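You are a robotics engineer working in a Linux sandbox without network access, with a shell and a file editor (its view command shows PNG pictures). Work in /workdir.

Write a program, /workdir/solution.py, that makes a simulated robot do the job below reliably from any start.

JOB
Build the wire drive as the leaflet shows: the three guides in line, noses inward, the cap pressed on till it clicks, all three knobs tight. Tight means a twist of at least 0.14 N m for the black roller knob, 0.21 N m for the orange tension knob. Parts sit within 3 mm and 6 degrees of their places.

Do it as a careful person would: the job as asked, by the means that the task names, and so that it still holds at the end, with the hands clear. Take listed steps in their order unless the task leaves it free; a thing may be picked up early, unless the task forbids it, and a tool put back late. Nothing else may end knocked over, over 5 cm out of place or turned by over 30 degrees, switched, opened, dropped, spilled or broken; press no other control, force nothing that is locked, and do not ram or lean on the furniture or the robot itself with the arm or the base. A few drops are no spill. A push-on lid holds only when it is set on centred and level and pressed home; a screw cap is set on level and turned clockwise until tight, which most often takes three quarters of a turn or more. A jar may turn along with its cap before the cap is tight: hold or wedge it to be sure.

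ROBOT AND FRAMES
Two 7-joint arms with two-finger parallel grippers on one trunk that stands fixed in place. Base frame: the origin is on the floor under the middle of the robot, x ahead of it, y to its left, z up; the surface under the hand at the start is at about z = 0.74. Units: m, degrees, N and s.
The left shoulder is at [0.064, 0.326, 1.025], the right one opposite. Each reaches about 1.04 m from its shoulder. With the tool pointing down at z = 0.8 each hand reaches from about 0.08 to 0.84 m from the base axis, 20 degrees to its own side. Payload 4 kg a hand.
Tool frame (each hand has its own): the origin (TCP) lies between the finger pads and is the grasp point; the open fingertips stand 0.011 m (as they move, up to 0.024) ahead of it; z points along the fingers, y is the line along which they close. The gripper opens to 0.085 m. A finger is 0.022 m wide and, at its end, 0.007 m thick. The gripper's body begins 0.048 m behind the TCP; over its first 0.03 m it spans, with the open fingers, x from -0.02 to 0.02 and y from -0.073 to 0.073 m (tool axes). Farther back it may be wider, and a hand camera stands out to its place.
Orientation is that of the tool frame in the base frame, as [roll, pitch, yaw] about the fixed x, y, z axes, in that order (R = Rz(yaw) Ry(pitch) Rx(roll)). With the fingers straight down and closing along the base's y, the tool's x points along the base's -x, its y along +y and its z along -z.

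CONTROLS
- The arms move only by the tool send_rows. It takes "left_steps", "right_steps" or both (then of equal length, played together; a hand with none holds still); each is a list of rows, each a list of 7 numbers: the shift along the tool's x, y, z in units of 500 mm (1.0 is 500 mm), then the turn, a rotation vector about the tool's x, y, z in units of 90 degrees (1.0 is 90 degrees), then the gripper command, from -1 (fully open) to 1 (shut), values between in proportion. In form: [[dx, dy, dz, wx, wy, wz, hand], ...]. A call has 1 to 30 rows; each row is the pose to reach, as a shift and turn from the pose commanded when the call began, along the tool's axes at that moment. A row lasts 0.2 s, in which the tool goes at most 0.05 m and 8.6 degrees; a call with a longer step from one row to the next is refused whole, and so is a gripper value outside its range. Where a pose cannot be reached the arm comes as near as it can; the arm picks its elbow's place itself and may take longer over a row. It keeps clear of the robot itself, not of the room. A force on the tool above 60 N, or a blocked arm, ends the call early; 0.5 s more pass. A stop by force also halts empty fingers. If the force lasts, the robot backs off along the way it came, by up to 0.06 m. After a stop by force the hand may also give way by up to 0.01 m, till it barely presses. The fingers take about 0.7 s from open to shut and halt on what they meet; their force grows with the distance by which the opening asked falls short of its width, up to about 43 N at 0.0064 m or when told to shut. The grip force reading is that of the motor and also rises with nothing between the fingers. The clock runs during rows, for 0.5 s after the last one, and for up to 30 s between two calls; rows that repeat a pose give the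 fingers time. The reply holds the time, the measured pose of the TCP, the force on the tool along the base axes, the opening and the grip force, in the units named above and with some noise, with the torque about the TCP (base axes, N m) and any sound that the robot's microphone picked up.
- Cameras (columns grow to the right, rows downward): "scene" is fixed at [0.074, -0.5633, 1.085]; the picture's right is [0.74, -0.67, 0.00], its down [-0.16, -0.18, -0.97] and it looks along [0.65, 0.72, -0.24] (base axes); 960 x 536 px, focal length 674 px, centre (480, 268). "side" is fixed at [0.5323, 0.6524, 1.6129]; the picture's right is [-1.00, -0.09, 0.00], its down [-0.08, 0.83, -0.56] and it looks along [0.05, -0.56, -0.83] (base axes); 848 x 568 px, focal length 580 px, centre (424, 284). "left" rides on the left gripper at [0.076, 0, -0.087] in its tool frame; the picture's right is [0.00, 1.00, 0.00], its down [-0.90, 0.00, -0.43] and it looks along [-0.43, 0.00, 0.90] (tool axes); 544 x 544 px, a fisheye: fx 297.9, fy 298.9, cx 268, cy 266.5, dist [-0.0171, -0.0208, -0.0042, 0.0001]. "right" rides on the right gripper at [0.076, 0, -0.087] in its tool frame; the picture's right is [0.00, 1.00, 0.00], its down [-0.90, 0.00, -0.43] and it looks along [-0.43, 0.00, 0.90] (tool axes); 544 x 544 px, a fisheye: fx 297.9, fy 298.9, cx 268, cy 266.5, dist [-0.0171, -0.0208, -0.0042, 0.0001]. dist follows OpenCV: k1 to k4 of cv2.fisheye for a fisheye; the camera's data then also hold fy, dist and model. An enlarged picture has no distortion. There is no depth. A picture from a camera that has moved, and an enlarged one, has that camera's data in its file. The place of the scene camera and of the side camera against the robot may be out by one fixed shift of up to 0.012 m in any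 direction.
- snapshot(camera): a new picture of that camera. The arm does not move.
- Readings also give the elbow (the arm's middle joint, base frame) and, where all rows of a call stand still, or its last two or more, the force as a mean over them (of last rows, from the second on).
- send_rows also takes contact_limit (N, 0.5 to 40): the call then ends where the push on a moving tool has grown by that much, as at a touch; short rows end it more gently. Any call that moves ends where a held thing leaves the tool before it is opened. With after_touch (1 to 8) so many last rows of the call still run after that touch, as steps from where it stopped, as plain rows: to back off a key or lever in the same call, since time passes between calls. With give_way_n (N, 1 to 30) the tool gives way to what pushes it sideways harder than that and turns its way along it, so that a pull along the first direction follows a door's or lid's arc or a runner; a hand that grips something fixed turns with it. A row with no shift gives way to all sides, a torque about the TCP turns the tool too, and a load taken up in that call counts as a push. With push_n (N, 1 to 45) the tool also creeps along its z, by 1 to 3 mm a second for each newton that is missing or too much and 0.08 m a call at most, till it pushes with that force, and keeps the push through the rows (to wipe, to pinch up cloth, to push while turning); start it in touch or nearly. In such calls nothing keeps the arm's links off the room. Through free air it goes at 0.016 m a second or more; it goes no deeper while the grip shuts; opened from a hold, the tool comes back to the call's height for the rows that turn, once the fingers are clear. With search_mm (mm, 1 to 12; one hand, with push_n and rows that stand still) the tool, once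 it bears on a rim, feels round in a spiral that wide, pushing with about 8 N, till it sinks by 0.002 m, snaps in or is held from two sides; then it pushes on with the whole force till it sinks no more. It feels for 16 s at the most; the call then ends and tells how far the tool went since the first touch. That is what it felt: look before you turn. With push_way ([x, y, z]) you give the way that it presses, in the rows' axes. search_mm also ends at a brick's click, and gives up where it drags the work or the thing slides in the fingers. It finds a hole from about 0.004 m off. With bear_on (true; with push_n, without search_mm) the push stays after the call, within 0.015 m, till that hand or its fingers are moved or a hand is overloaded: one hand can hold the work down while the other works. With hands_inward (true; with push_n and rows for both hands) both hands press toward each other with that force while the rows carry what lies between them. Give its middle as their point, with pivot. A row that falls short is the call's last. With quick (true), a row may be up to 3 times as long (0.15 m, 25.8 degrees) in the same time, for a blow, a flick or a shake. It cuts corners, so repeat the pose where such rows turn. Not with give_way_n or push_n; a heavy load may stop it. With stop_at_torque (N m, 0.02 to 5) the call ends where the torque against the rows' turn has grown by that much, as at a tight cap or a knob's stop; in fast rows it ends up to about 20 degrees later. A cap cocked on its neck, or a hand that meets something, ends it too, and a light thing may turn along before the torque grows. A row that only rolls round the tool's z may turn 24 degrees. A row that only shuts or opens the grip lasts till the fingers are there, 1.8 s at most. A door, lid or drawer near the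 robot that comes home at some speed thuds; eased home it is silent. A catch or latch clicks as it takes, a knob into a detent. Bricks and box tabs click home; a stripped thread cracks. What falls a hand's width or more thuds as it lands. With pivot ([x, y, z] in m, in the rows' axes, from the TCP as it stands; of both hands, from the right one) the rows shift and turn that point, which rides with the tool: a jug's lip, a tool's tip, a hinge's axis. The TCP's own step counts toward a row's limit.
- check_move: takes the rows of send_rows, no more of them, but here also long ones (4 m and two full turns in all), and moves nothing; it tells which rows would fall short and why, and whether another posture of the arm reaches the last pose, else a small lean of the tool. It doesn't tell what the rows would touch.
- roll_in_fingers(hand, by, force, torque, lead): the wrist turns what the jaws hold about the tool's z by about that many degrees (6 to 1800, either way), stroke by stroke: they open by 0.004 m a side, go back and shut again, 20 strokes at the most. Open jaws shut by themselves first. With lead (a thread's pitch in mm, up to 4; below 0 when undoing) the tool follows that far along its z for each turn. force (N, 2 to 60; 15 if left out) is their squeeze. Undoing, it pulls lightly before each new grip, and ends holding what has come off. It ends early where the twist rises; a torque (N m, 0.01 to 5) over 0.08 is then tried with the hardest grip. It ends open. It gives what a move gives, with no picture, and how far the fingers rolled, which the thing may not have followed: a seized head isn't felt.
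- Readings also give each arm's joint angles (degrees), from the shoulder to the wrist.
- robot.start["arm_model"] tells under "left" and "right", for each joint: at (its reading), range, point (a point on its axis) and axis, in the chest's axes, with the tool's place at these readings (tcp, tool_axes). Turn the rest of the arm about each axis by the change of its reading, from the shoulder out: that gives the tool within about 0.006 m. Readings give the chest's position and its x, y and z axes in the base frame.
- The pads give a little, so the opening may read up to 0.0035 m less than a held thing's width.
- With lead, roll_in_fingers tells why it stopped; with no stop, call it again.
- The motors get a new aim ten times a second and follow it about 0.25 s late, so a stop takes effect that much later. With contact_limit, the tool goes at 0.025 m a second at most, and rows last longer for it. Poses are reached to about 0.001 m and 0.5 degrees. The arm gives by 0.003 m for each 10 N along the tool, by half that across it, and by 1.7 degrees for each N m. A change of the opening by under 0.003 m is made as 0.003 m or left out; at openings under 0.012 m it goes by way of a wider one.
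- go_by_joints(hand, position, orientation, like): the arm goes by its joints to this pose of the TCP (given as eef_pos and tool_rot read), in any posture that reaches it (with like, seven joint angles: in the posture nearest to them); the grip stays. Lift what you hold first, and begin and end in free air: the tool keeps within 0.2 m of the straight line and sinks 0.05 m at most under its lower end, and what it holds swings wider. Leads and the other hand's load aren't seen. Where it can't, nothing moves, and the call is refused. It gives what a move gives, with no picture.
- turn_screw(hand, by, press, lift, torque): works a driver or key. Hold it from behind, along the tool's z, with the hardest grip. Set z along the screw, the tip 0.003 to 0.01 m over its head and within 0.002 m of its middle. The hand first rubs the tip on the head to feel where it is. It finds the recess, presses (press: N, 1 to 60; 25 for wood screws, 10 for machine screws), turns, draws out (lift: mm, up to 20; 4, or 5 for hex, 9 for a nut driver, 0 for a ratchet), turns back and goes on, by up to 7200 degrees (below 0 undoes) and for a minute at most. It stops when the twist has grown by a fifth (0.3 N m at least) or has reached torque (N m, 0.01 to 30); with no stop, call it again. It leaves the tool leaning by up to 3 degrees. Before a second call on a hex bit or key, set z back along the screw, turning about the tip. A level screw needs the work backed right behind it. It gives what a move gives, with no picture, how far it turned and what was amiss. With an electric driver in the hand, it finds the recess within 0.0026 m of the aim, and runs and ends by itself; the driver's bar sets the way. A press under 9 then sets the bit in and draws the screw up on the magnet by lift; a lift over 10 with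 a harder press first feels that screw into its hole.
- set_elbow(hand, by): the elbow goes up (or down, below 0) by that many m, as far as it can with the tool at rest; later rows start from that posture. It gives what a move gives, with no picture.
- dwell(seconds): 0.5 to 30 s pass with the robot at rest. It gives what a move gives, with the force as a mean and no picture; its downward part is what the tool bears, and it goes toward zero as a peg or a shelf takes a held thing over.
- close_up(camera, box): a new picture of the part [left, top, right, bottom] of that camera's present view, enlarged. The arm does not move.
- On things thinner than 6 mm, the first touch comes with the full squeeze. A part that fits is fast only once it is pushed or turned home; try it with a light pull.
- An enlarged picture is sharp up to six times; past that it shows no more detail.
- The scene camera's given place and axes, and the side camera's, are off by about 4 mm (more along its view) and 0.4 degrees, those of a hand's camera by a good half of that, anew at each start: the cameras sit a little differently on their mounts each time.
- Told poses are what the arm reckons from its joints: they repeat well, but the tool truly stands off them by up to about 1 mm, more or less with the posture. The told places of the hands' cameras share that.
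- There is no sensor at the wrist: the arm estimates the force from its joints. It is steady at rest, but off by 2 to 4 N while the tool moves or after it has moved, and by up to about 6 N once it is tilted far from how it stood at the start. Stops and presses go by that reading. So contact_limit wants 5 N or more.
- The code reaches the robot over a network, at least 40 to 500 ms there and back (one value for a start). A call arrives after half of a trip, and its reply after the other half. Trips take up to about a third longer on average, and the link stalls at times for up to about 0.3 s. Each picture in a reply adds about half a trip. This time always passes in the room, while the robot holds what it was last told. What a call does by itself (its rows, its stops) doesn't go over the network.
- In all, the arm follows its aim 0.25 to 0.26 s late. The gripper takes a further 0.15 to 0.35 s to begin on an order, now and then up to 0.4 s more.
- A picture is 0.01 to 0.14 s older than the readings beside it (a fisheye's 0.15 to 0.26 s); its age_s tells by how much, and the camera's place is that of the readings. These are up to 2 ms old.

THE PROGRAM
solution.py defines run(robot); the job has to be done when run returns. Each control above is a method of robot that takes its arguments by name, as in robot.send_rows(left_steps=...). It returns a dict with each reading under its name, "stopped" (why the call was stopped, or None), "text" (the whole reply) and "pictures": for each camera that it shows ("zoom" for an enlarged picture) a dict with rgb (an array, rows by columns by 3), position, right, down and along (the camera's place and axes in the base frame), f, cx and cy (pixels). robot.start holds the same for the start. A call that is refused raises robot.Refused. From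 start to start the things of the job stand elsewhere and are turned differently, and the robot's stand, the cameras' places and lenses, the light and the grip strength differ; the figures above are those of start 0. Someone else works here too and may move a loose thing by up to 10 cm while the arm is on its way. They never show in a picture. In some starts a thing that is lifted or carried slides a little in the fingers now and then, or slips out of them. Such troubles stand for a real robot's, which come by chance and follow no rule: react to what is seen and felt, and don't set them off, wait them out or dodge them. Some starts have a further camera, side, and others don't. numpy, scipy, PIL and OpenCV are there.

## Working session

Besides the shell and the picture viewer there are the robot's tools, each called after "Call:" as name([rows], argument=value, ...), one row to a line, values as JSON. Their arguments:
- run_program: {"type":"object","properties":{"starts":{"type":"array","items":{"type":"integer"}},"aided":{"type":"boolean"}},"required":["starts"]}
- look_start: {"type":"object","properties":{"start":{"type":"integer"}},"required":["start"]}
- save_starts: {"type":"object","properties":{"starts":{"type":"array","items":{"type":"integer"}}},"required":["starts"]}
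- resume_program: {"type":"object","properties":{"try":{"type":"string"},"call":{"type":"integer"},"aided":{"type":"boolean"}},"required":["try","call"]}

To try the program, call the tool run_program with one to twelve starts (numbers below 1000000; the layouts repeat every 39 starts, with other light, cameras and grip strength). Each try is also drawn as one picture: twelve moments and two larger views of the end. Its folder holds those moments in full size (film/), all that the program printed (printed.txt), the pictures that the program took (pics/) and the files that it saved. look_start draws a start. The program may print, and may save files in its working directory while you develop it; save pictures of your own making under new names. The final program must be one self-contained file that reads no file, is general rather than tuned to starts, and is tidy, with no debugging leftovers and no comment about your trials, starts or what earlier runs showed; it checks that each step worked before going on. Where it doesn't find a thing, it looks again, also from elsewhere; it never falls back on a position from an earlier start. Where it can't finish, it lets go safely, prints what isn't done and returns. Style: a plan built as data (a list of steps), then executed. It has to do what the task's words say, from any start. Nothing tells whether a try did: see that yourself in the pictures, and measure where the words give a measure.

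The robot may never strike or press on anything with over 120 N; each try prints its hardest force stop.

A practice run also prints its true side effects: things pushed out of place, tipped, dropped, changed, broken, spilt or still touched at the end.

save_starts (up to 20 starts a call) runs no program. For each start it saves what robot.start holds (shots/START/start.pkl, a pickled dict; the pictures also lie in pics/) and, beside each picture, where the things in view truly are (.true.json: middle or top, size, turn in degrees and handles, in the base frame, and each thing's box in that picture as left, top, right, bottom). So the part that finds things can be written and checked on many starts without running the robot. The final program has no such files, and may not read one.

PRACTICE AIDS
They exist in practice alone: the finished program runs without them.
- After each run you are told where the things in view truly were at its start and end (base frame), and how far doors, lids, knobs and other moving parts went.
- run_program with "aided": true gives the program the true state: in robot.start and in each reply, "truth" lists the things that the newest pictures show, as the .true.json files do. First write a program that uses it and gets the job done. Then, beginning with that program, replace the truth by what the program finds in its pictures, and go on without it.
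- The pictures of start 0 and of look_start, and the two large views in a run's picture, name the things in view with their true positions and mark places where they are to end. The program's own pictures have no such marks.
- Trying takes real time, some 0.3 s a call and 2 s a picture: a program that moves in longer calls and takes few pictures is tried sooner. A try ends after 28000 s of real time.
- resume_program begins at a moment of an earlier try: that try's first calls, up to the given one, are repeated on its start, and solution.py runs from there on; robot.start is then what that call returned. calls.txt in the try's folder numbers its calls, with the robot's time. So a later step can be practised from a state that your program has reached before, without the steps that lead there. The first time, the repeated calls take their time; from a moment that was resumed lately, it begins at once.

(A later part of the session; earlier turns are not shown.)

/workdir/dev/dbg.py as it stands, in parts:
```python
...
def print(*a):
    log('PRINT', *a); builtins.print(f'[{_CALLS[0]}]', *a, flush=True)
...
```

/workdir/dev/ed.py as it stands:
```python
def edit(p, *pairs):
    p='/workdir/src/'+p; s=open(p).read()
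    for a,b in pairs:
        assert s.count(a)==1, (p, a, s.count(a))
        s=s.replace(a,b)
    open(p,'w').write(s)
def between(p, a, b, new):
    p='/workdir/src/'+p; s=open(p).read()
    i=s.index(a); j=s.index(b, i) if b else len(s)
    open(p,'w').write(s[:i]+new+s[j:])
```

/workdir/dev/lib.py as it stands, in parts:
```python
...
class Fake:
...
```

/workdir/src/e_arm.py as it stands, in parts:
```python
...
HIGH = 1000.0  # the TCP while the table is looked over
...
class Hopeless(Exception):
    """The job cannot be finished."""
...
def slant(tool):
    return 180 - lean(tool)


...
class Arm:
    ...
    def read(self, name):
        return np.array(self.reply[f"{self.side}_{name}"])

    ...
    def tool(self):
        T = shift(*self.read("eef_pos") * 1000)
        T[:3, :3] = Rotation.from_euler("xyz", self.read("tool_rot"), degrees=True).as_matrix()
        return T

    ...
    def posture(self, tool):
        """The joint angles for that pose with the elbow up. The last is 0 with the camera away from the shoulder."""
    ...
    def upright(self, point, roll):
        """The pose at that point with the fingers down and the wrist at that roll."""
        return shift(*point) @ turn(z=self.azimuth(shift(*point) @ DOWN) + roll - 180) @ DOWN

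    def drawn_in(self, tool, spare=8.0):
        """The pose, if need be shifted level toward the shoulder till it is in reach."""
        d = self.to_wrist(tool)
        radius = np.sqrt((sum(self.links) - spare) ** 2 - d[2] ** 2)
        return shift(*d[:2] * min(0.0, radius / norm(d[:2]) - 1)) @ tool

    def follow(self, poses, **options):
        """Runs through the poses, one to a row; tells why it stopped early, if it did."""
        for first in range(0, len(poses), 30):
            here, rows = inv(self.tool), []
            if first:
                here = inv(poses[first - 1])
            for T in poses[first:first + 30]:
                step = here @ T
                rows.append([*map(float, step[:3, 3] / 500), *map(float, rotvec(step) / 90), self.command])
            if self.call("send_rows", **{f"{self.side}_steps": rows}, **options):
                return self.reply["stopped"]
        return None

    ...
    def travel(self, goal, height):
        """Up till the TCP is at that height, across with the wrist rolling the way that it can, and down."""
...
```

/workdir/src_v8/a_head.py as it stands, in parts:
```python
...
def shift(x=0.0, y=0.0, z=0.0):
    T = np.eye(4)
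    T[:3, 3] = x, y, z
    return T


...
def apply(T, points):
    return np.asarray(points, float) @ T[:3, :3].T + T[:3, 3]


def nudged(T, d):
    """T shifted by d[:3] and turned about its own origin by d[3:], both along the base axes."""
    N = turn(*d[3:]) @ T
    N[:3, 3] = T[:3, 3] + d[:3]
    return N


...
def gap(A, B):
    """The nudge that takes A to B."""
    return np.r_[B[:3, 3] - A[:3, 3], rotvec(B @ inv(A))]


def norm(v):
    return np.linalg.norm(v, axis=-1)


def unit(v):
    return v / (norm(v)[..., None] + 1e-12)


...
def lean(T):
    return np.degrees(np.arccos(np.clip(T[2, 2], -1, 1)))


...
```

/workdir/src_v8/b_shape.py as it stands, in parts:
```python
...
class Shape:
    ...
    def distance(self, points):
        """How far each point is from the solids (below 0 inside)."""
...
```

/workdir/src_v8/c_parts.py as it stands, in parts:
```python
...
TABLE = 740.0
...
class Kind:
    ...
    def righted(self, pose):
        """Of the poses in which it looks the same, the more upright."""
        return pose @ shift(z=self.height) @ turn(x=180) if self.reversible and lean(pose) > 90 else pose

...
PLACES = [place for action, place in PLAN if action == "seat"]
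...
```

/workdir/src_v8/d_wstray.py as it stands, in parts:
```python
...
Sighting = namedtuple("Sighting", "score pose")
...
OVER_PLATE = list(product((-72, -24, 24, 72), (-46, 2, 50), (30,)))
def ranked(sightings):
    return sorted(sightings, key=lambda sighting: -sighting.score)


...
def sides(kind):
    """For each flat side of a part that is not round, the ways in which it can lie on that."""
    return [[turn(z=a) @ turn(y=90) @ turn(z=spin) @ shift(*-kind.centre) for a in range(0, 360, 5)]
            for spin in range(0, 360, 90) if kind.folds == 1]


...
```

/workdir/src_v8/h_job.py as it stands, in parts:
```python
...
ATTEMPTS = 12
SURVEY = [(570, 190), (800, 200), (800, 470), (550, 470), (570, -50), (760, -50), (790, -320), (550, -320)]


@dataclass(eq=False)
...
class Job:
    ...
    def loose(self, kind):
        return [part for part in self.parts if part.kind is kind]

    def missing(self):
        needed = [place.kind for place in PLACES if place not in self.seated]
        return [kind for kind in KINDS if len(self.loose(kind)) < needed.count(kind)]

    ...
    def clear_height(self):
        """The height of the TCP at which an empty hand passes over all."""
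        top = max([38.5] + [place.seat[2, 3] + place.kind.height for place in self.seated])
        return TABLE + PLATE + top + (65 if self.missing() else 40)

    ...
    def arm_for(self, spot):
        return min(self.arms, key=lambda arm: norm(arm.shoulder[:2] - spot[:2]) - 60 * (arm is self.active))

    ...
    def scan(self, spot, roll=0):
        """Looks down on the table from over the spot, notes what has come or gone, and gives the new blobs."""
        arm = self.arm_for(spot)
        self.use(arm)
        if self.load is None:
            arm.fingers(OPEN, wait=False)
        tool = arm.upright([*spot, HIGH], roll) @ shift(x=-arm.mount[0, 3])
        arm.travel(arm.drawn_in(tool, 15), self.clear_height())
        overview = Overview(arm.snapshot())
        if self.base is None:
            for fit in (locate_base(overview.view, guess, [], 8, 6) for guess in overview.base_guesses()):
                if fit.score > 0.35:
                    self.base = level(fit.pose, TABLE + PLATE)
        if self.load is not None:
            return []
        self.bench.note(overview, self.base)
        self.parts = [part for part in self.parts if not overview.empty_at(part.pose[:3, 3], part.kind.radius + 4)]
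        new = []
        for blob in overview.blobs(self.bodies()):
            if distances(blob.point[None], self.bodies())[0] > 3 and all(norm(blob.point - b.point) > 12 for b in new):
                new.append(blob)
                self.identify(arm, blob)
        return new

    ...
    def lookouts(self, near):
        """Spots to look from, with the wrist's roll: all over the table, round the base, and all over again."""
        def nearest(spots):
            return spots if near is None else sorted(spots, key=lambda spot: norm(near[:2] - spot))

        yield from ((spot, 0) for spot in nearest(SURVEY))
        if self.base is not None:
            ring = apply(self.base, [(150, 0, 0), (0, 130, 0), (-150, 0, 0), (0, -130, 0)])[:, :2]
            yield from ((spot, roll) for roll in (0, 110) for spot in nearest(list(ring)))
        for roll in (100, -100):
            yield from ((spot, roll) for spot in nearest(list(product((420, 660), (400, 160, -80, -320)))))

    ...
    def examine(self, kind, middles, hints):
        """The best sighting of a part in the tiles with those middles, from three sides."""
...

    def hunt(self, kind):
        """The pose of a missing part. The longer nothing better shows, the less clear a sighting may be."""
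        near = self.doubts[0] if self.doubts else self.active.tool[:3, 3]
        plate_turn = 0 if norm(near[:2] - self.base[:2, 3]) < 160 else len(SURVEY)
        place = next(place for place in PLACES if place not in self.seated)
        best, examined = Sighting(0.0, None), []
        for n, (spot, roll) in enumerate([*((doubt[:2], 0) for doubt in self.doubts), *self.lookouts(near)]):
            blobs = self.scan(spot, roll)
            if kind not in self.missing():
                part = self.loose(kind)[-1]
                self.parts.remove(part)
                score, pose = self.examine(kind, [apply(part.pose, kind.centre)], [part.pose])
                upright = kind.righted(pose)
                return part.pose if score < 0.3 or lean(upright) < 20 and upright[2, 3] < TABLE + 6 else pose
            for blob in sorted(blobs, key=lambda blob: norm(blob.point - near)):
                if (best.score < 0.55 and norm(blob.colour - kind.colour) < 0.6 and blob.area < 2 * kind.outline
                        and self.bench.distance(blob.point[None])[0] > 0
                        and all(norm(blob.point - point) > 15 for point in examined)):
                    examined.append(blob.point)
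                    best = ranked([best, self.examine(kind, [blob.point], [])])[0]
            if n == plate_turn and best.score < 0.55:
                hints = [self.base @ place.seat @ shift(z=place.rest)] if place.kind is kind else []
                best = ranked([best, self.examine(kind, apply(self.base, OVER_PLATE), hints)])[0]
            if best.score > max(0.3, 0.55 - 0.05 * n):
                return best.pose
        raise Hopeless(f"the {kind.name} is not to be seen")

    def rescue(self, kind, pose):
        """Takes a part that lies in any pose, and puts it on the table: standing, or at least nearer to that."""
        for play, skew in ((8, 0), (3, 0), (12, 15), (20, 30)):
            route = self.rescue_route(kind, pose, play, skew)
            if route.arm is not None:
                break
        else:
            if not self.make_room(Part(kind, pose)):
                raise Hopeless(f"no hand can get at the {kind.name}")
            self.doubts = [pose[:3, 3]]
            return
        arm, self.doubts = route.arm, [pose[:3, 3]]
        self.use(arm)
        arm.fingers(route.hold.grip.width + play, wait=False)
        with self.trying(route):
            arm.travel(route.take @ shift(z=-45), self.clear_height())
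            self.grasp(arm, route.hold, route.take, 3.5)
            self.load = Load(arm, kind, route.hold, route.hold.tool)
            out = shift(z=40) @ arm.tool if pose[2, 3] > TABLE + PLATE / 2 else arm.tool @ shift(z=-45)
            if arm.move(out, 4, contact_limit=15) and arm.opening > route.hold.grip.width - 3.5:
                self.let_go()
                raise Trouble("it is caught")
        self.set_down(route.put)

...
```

```bash
cd /workdir && cat > /tmp/e.py <<'E'
exec(open('/workdir/dev/ed.py').read())
edit('e_arm.py',
('''    def follow(self, poses, **options):''','''    def peering(self, tool):
        """The pose for a look, drawn in; from well short of its place it leans outward to see that."""
        near = self.drawn_in(tool, 15)
        short = gap(near, tool)[:3]
        return nudged(near, np.r_[0, 0, 0, np.cross(unit(short), (0, 0, 1)) * np.clip(norm(short) / 4 - 5, 0, 30)])

    def follow(self, poses, **options):'''))
edit('h_job.py',
('''shift(x=-arm.mount[0, 3])
        arm.travel(arm.drawn_in(tool, 15), self.clear_height())''','''shift(x=-arm.mount[0, 3])
        arm.travel(arm.peering(tool), self.clear_height())'''),
('''            arm.travel(arm.drawn_in(tool, 15), self.clear_height())
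            yield''','''            arm.travel(arm.peering(tool), self.clear_height())
            yield'''),
('''(790, -320), (550, -320)]
''','''(790, -320), (550, -320)]
FAR_SIDE = [(930, 450), (930, 150), (930, -200)]
'''),
('''nearest(SURVEY))''','''nearest(SURVEY + FAR_SIDE))'''))
between('h_job.py','    def hunt(self, kind):','    def rescue(self, kind, pose):','''    def confirm(self, part):
        """The pose of a newly seen part, going by a closer look from three sides."""
        self.parts.remove(part)
        score, pose = self.examine(part.kind, [apply(part.pose, part.kind.centre)], [part.pose])
        if score < 0.3:
            return part.pose
        pose = part.kind.righted(pose)
        if lean(pose) > 20 or pose[2, 3] > TABLE + 6:
            return pose
        return shift(*(apply(pose, part.kind.centre) - apply(part.pose, part.kind.centre))[:2]) @ part.pose

    def hunt(self, kind):
        """The pose of a missing part. The longer nothing better shows, the less clear a sighting may be."""
        near = self.doubts[0] if self.doubts else self.active.tool[:3, 3]
        lookouts = [*((doubt[:2], 0) for doubt in self.doubts), *self.lookouts(near)]
        plate_turn = 0 if norm(near[:2] - self.base[:2, 3]) < 160 else len(lookouts) - 1
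        patience = min(5 + 8 * len(self.failures), len(lookouts) - 1)
        place = next(place for place in PLACES if place not in self.seated)
        best, examined = Sighting(0.0, None), []
        for n, (spot, roll) in enumerate(lookouts):
            blobs = self.scan(spot, roll)
            if kind not in self.missing():
                return self.confirm(self.loose(kind)[-1])
            for blob in sorted(blobs, key=lambda blob: norm(blob.point - near)):
                if (best.score < 0.55 and norm(blob.colour - kind.colour) < 0.6 and blob.area < 2 * kind.outline
                        and self.bench.distance(blob.point[None])[0] > 0
                        and all(norm(blob.point - point) > 15 for point in examined)):
                    examined.append(blob.point)
                    best = ranked([best, self.examine(kind, [blob.point], [])])[0]
            if n == plate_turn and best.score < 0.55:
                hints = [self.base @ place.seat @ shift(z=place.rest)] if place.kind is kind else []
                best = ranked([best, self.examine(kind, apply(self.base, OVER_PLATE), hints)])[0]
            if best.score > np.interp(n, (0, patience), (0.55, 0.3)):
                return best.pose
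        raise Hopeless(f"the {kind.name} is not to be seen")

''')
E
python3 /tmp/e.py && ./build.sh dev/dbg.py && sed -n 80,140p dev/dbg.py | cut -c1-220; cat dev/t5.py | head -40; cat dev/lib.py | head -40
```

```text
_wrap(Job, 'free_hand', before=lambda self: log('FREE HAND', self.active.tool[:3, 3], self.active.opening, self.load and self.load.kind.name))
_KNOWN = {}
def _true_of(kind):
    job = _JOB[0]
    placed = [apply(T, s.middle) for s, T in job.bodies() if s is kind.shape]
    seen = [(when, [int(v) for v in c], t) for (n, _), (c, t, when) in _KNOWN.items() if n == kind.name and all(norm(c - p) > 14 for p in placed)]
    return sorted(seen)[-1:]
_find_fallen = find_fallen
def find_fallen(views, kind, middle, others, hints):
    t = time.process_time()
    r = _find_fallen(views, kind, middle, others, hints)
    if r.score > 0:
        ims = []
        for v in views:
            im = np.ascontiguousarray((255 * (v.picture['rgb'] / 255.) ** 0.7).astype(np.uint8))
            for u in v.edges(kind.plain, r.pose, others)[1]:
                cv2.circle(im, tuple(np.round(u * 16).astype(int)), 12, (255, 0, 255), -1, cv2.LINE_AA, 4)
            ims.append(cv2.resize(im, (480, 480)))
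        name = f"f{_CALLS[0]:04d}_{int(middle[0])}_{int(middle[1])}"
        cv2.imwrite(name + '.jpg', np.hstack(ims)[..., ::-1], [cv2.IMWRITE_JPEG_QUALITY, 80])
        log('  fallen?', kind.name, middle, float(r.score), 'lean', float(lean(r.pose)), apply(r.pose, kind.centre), name, round(time.process_time() - t), 's')
    return r
def _examined(self, r, kind, middles, hints):
    log('EXAMINED', kind.name, len(middles), float(r.score), 'lean', float(lean(r.pose)), apply(r.pose, kind.centre), 'TRUE', _true_of(kind))
    pickle.dump(dict(kind=kind.name, middles=middles, hints=hints, views=_CIRC, true=_true_of(kind),
                     base=self.base, seated=[PLACES.index(p) for p in self.seated], parts=[(p.kind.name, p.pose) for p in self.parts]), open(f'ex_{_CALLS[0]:04d}.pkl', 'wb'))
_CIRC = []
_circle = Job.circle
def _circ(self, *a):
    _CIRC.clear()
    for vs in _circle(self, *a):
        _CIRC.append([(v.picture, v.tool, self.active.mount) for v in vs]); yield vs
Job.circle = _circ
_wrap(Job, 'examine', _examined)
_wrap(Job, 'hunt', lambda self, r, kind: log('HUNTED', kind.name, float(lean(r)), apply(r, kind.centre), 'TRUE', _true_of(kind)), lambda self, kind: log('HUNT', kind.name, self.doubts))
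_wrap(Job, 'rescue_route', lambda self, r, kind, pose, play, skew: log('RESCUE', kind.name, play, float(r.cost), *((r.arm.side, r.hold.grip, r.hold.tilt, 'slants', float(slant(r.take)), float(slant(r.put)), r.arm.posture
_wrap(Job, 'grasp', lambda self, r, arm, hold, *a: log('  grasped', arm.opening, hold.grip.width))
_wrap(Job, 'gather', lambda self, r: None)
def _moved(self, r, goal, pace=20.0, **k):
    if k: log('  move', k, gap(goal, self.tool), self.read('contact_force'), (r or '')[:60])
_wrap(Arm, 'move', _moved)
def _called(self, r, control, **k):
    h = self.reply.get('heard')
    if h or control != 'send_rows' or 'push_n' in k or (r and 'contact_limit' not in k):
        log('  call', control, 'heard', h, r, {a: b for a, b in self.reply.items() if a in ('fingers rolled', 'strokes')}, self.tool[:3, 3], self.read('joint angles'), self.reply['text'][-200:] if 'search_mm' in k else s
_wrap(Arm, 'call', _called)
_wrap(Job, '__init__', lambda self, *a: _JOB.__setitem__(0, self))
_LOST = ['', 0]
class _Spy:
    def __init__(s, r): s.r = r; s.start = r.start; s.Refused = r.Refused
    def __getattr__(s, n):
        f = getattr(s.r, n)
        def g(**k):
            out = f(**k); _CALLS[0] += 1; _T[0] = out.get('time_s', _T[0])
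            if 'truth' in out:
                _TRUTH[0] = out.pop('truth')
                for t in _TRUTH[0]:
                    c = np.array(t.get('centre', (0, 0, 0))) * 1000
                    for key in [key for key, v in _KNOWN.items() if key[0] == t['name'] and norm(v[0] - c) < 8]: del _KNOWN[key]
                    _KNOWN[t['name'], tuple(c)] = c, t.get('tilt'), _CALLS[0]
            if 'left the tool' in str(out.get('stopped')) and _JOB[0].load:
exec(open('/workdir/dev/lib.py').read())
for n in map(int, sys.argv[1:]):
    job = Job(Fake(n)); job.bench.room += 100
    job.base = true_pose(TRUTH[n][0])
    job.parts = [Part(next(k for k in KINDS if k.name == t['name']), true_pose(t)) for t in TRUTH[n][1:] if any(k.name == t['name'] for k in KINDS)]
    out = []
    for action, place in PLAN:
        kind = place.kind; turning = place.tight > 0
        if action != 'seat':
            k = replace(kind, grips=[Grip(0, 0, 16, 16)]) if action == 'press' else kind
            r = job.route(k, place, job.seats(place), turning)
            if r.cost > 5: out.append(f'{action} {r.cost:.1f} {r.hold and (r.hold.tilt, r.hold.grip.low)} {job.leeway(r.arm, place, r.put) if turning and r.arm else ""}')
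            continue
        routes = [(p, job.route(kind, p, job.seats(place), turning)) for p in job.loose(kind)]
        part, r = min(routes, key=lambda r: r[1].cost)
        if r.cost > 7:
            put = job.route(kind, None, job.seats(place), turning)
            bodies = job.bodies(but=part)
            tk = min((abs(h.tilt) / 4 + best_stance(a, [part.pose @ S @ h.tool for S in kind.likenesses], h.grip.width + 14, [shift(z=45)], bodies, job.bench, 12).cost, h.tilt) for h in holds(kind) for a in job.arms)
            if put.cost > 5 or tk[0] > 6: out.append(f'{kind.name[-12:]} {part.pose[:2,3].round()} route {r.cost:.1f} put {put.cost:.1f}/{put.hold and put.hold.tilt} take {tk[0]:.1f}/{tk[1]}')
        job.parts.remove(part); job.seated.append(place)
    print(n, len(TRUTH[n]), out, flush=True)
import glob, pickle, sys, time, json
exec(''.join(open(f).read() for f in sorted(glob.glob('/workdir/src/*.py'))))
np.set_printoptions(precision=2, suppress=True, linewidth=200)
class Fake:
    def __init__(s, n): s.start = pickle.load(open(f'/workdir/shots/{n}/start.pkl', 'rb'))
TRUTH = pickle.load(open('/workdir/truth0.pkl', 'rb'))
def true_pose(t):
    c = np.array(t['centre']) * 1000; R = turn(z=t['yaw'])
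    if 'base' in t['name']: return shift(c[0], c[1], 818) @ R @ shift(y=-2.4)
    off = {'blue inlet guide': (-9.6, 0), 'brass outlet guide': (-9.6, 0), 'red pressure bridge': (0, -16.5)}.get(t['name'], (0, 0))
    return shift(c[0], c[1], 740) @ R @ shift(*off)
def tile(ims, n, path, size=None):
    if size: ims = [cv2.resize(i, (size, size), interpolation=cv2.INTER_AREA) for i in ims]
    ims = list(ims)
    while len(ims) % n: ims.append(ims[0] * 0)
    cv2.imwrite(path, np.vstack([np.hstack(ims[i:i + n]) for i in range(0, len(ims), n)])[..., ::-1])
import os, re
from PIL import Image
def pic_files(run):
    calls = [l.split() for l in open(f'/workdir/runs/{run}/calls.txt')]
    nums = [int(c[0]) for c in calls if c[3] in ('snapshot', 'close_up')]
    files = sorted((f for f in os.listdir(f'/workdir/runs/{run}/pics') if f.endswith('.png') and not f.startswith('000')), key=lambda f: int(f.split('_')[0]))
    return dict(zip(nums, files))
_M = {}
def run_view(run, call, opening=30, cal=None):
    n = int(run.split('start')[1]) % 39
    if n not in _M: _M[n] = Arm(Fake(n), 'left', [])
    f = f'/workdir/runs/{run}/pics/' + pic_files(run)[call]
    p = json.load(open(f[:-4] + '.json')); p['rgb'] = np.array(Image.open(f).convert('RGB'))
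    m = _M[n].told_mount
    return View(p, camera_pose(p) @ inv(m), m if cal is None else nudged(m, cal), opening)
def overlay(v, items, gamma=0.7):
    im = np.ascontiguousarray((255 * (v.picture['rgb'] / 255.) ** gamma).astype(np.uint8))
    for shape, T, others in items:
        for u in v.edges(shape, T, others)[1]:
            cv2.circle(im, tuple(np.round(u * 16).astype(int)), 16, (255, 0, 255), -1, cv2.LINE_AA, 4)
    return im
def ray_at(v, z, px=None):
    p = v.picture; px = v.size / 2 if px is None else px
    d = v.camera[:3, :3] @ np.array([(px[0] - p['cx']) / p['f'], (px[1] - p['cy']) / p['f'], 1])
```

```bash
cd /workdir && awk 'length>120' src/*.py | head; OMP_NUM_THREADS=1 python3 - <<'E'
exec(open('/workdir/dev/lib.py').read())
job=Job(Fake(0))
for spot in SURVEY+FAR_SIDE+[(896,294),(1000,300),(742,700),(500,-500)]:
    arm=job.arm_for(spot)
    for roll in (0,110):
        t=arm.peering(arm.upright([*spot,HIGH],roll)@shift(x=-arm.mount[0,3]))
        print(spot,roll,arm.side,t[:3,3].round(),round(slant(t)),(t@arm.mount)[:3,3].round(),(t@arm.mount)[:3,2],arm.posture(t).round())
E
```

```text
(570, 190) 0 left [ 497.  210. 1000.] 0 [ 570.  190. 1087.] [-0.42  0.11 -0.9 ] [-15.  22.   0.  88.   0.  70.   0.]
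(570, 190) 110 left [ 576.  114. 1000.] 0 [ 570.  190. 1087.] [ 0.03 -0.43 -0.9 ] [-23.  36.   0.  64.   0.  80. 117.]
(800, 200) 0 left [ 712.  215. 1000.] 0 [ 787.  203. 1087.] [-0.42  0.07 -0.9 ] [-10.  57.   0.  23.   0. 100.  -0.]
(800, 200) 110 left [ 699.  156. 1000.] 25 [ 653.  240. 1066.] [ 0.42 -0.52 -0.74] [-15.  34.   0.  74.   0.  48. 115.]
(800, 470) 0 left [ 710.  453. 1000.] 0 [ 785.  467. 1087.] [-0.42 -0.08 -0.9 ] [ 11.  57.   0.  23.   0. 100.   0.]
(800, 470) 110 left [ 719.  393. 1000.] 25 [ 646.  455. 1065.] [ 0.58 -0.34 -0.74] [  5.  33.   0.  75.   0.  47. 115.]
(550, 470) 0 left [ 477.  449. 1000.] 0 [ 550.  470. 1087.] [-0.41 -0.12 -0.9 ] [16. 19.  0. 91.  0. 69.  0.]
(550, 470) 110 left [ 594.  409. 1000.] 0 [ 550.  470. 1087.] [ 0.25 -0.35 -0.9 ] [  8.  34.   0.  69.   0.  78. 118.]
(570, -50) 0 left [ 509.   -5. 1000.] 0 [ 570.  -50. 1087.] [-0.35  0.26 -0.9 ] [-37.  36.   0.  63.   0.  80.   0.]
(570, -50) 110 left [ 545. -120. 1000.] 0 [ 567.  -47. 1087.] [-0.12 -0.41 -0.9 ] [-43.  57.   0.  23.   0. 100. 116.]
(760, -50) 0 left [ 642.   14. 1000.] 10 [ 694.  -14. 1099.] [-0.24  0.13 -0.96] [-28.  45.   0.  49.  -0.  77.   0.]
(760, -50) 110 left [ 612.  -35. 1000.] 30 [ 590.   62. 1060.] [ 0.29 -0.66 -0.69] [-33.  31.   0.  81.  -0.  38. 115.]
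(790, -320) 0 right [ 714. -321. 1000.] 0 [ 790. -320. 1088.] [-0.43 -0.01 -0.9 ] [ 1. 54.  0. 28.  0. 97.  0.]
(790, -320) 110 right [ 720. -383. 1000.] 19 [ 665. -310. 1072.] [ 0.44 -0.43 -0.79] [ -5.  37.   0.  66.   0.  58. 115.]
(550, -320) 0 right [ 474. -322. 1000.] 0 [ 550. -320. 1088.] [-0.43 -0.01 -0.9 ] [ 1. 17.  0. 95.  0. 68.  0.]
(550, -320) 110 right [ 577. -391. 1000.] 0 [ 550. -320. 1088.] [ 0.16 -0.4  -0.9 ] [ -7.  31.   0.  73.   0.  76. 118.]
(930, 450) 0 left [ 716.  420. 1000.] 30 [ 737.  424. 1114.] [ 0.08  0.01 -1.  ] [ 8. 31.  0. 81.  0. 38.  0.]
(930, 450) 110 left [ 721.  369. 1000.] 30 [ 646.  433. 1060.] [ 0.63 -0.36 -0.69] [  3.  31.   0.  81.   0.  38. 115.]
(930, 150) 0 left [ 708.  196. 1000.] 30 [ 730.  192. 1114.] [ 0.08 -0.02 -1.  ] [-12.  31.   0.  81.   0.  38.   0.]
(930, 150) 110 left [ 696.  146. 1000.] 30 [ 647.  232. 1060.] [ 0.47 -0.55 -0.69] [-16.  31.   0.  81.   0.  38. 114.]
(930, -200) 0 right [ 714. -232. 1000.] 30 [ 736. -229. 1114.] [ 0.08  0.01 -1.  ] [ 8. 31.  0. 81. -0. 38. -0.]
(930, -200) 110 right [ 720. -284. 1000.] 30 [ 644. -220. 1061.] [ 0.63 -0.35 -0.69] [  4.  31.   0.  81.   0.  38. 115.]
(896, 294) 0 left [ 721.  302. 1000.] 20 [ 763.  300. 1108.] [-0.1  0.  -1. ] [-2. 37.  0. 67.  0. 57. -0.]
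(896, 294) 110 left [ 717.  247. 1000.] 30 [ 654.  324. 1060.] [ 0.55 -0.46 -0.69] [ -7.  31.   0.  81.  -0.  38. 115.]
(1000, 300) 0 left [ 721.  309. 1000.] 30 [ 743.  308. 1114.] [ 0.08 -0.   -1.  ] [-2. 31.  0. 81.  0. 38.  0.]
(1000, 300) 110 left [ 718.  260. 1000.] 30 [ 655.  336. 1060.] [ 0.56 -0.45 -0.69] [ -6.  31.   0.  81.  -0.  38. 114.]
(742, 700) 0 left [ 642.  646. 1000.] 5 [ 702.  679. 1093.] [-0.31 -0.17 -0.93] [28. 50.  0. 37.  0. 88.  0.]
(742, 700) 110 left [ 667.  593. 1000.] 30 [ 574.  627. 1059.] [ 0.71 -0.12 -0.69] [ 23.  31.   0.  81.   0.  38. 115.]
(500, -500) 0 right [ 429. -473. 1000.] 0 [ 500. -500. 1088.] [-0.4   0.15 -0.9 ] [-21.  15.   0.  98.   0.  67.   0.]
(500, -500) 110 right [ 499. -576. 1000.] 0 [ 500. -500. 1088.] [-0.01 -0.43 -0.9 ] [-29.  28.   0.  77.   0.  74. 118.]
```

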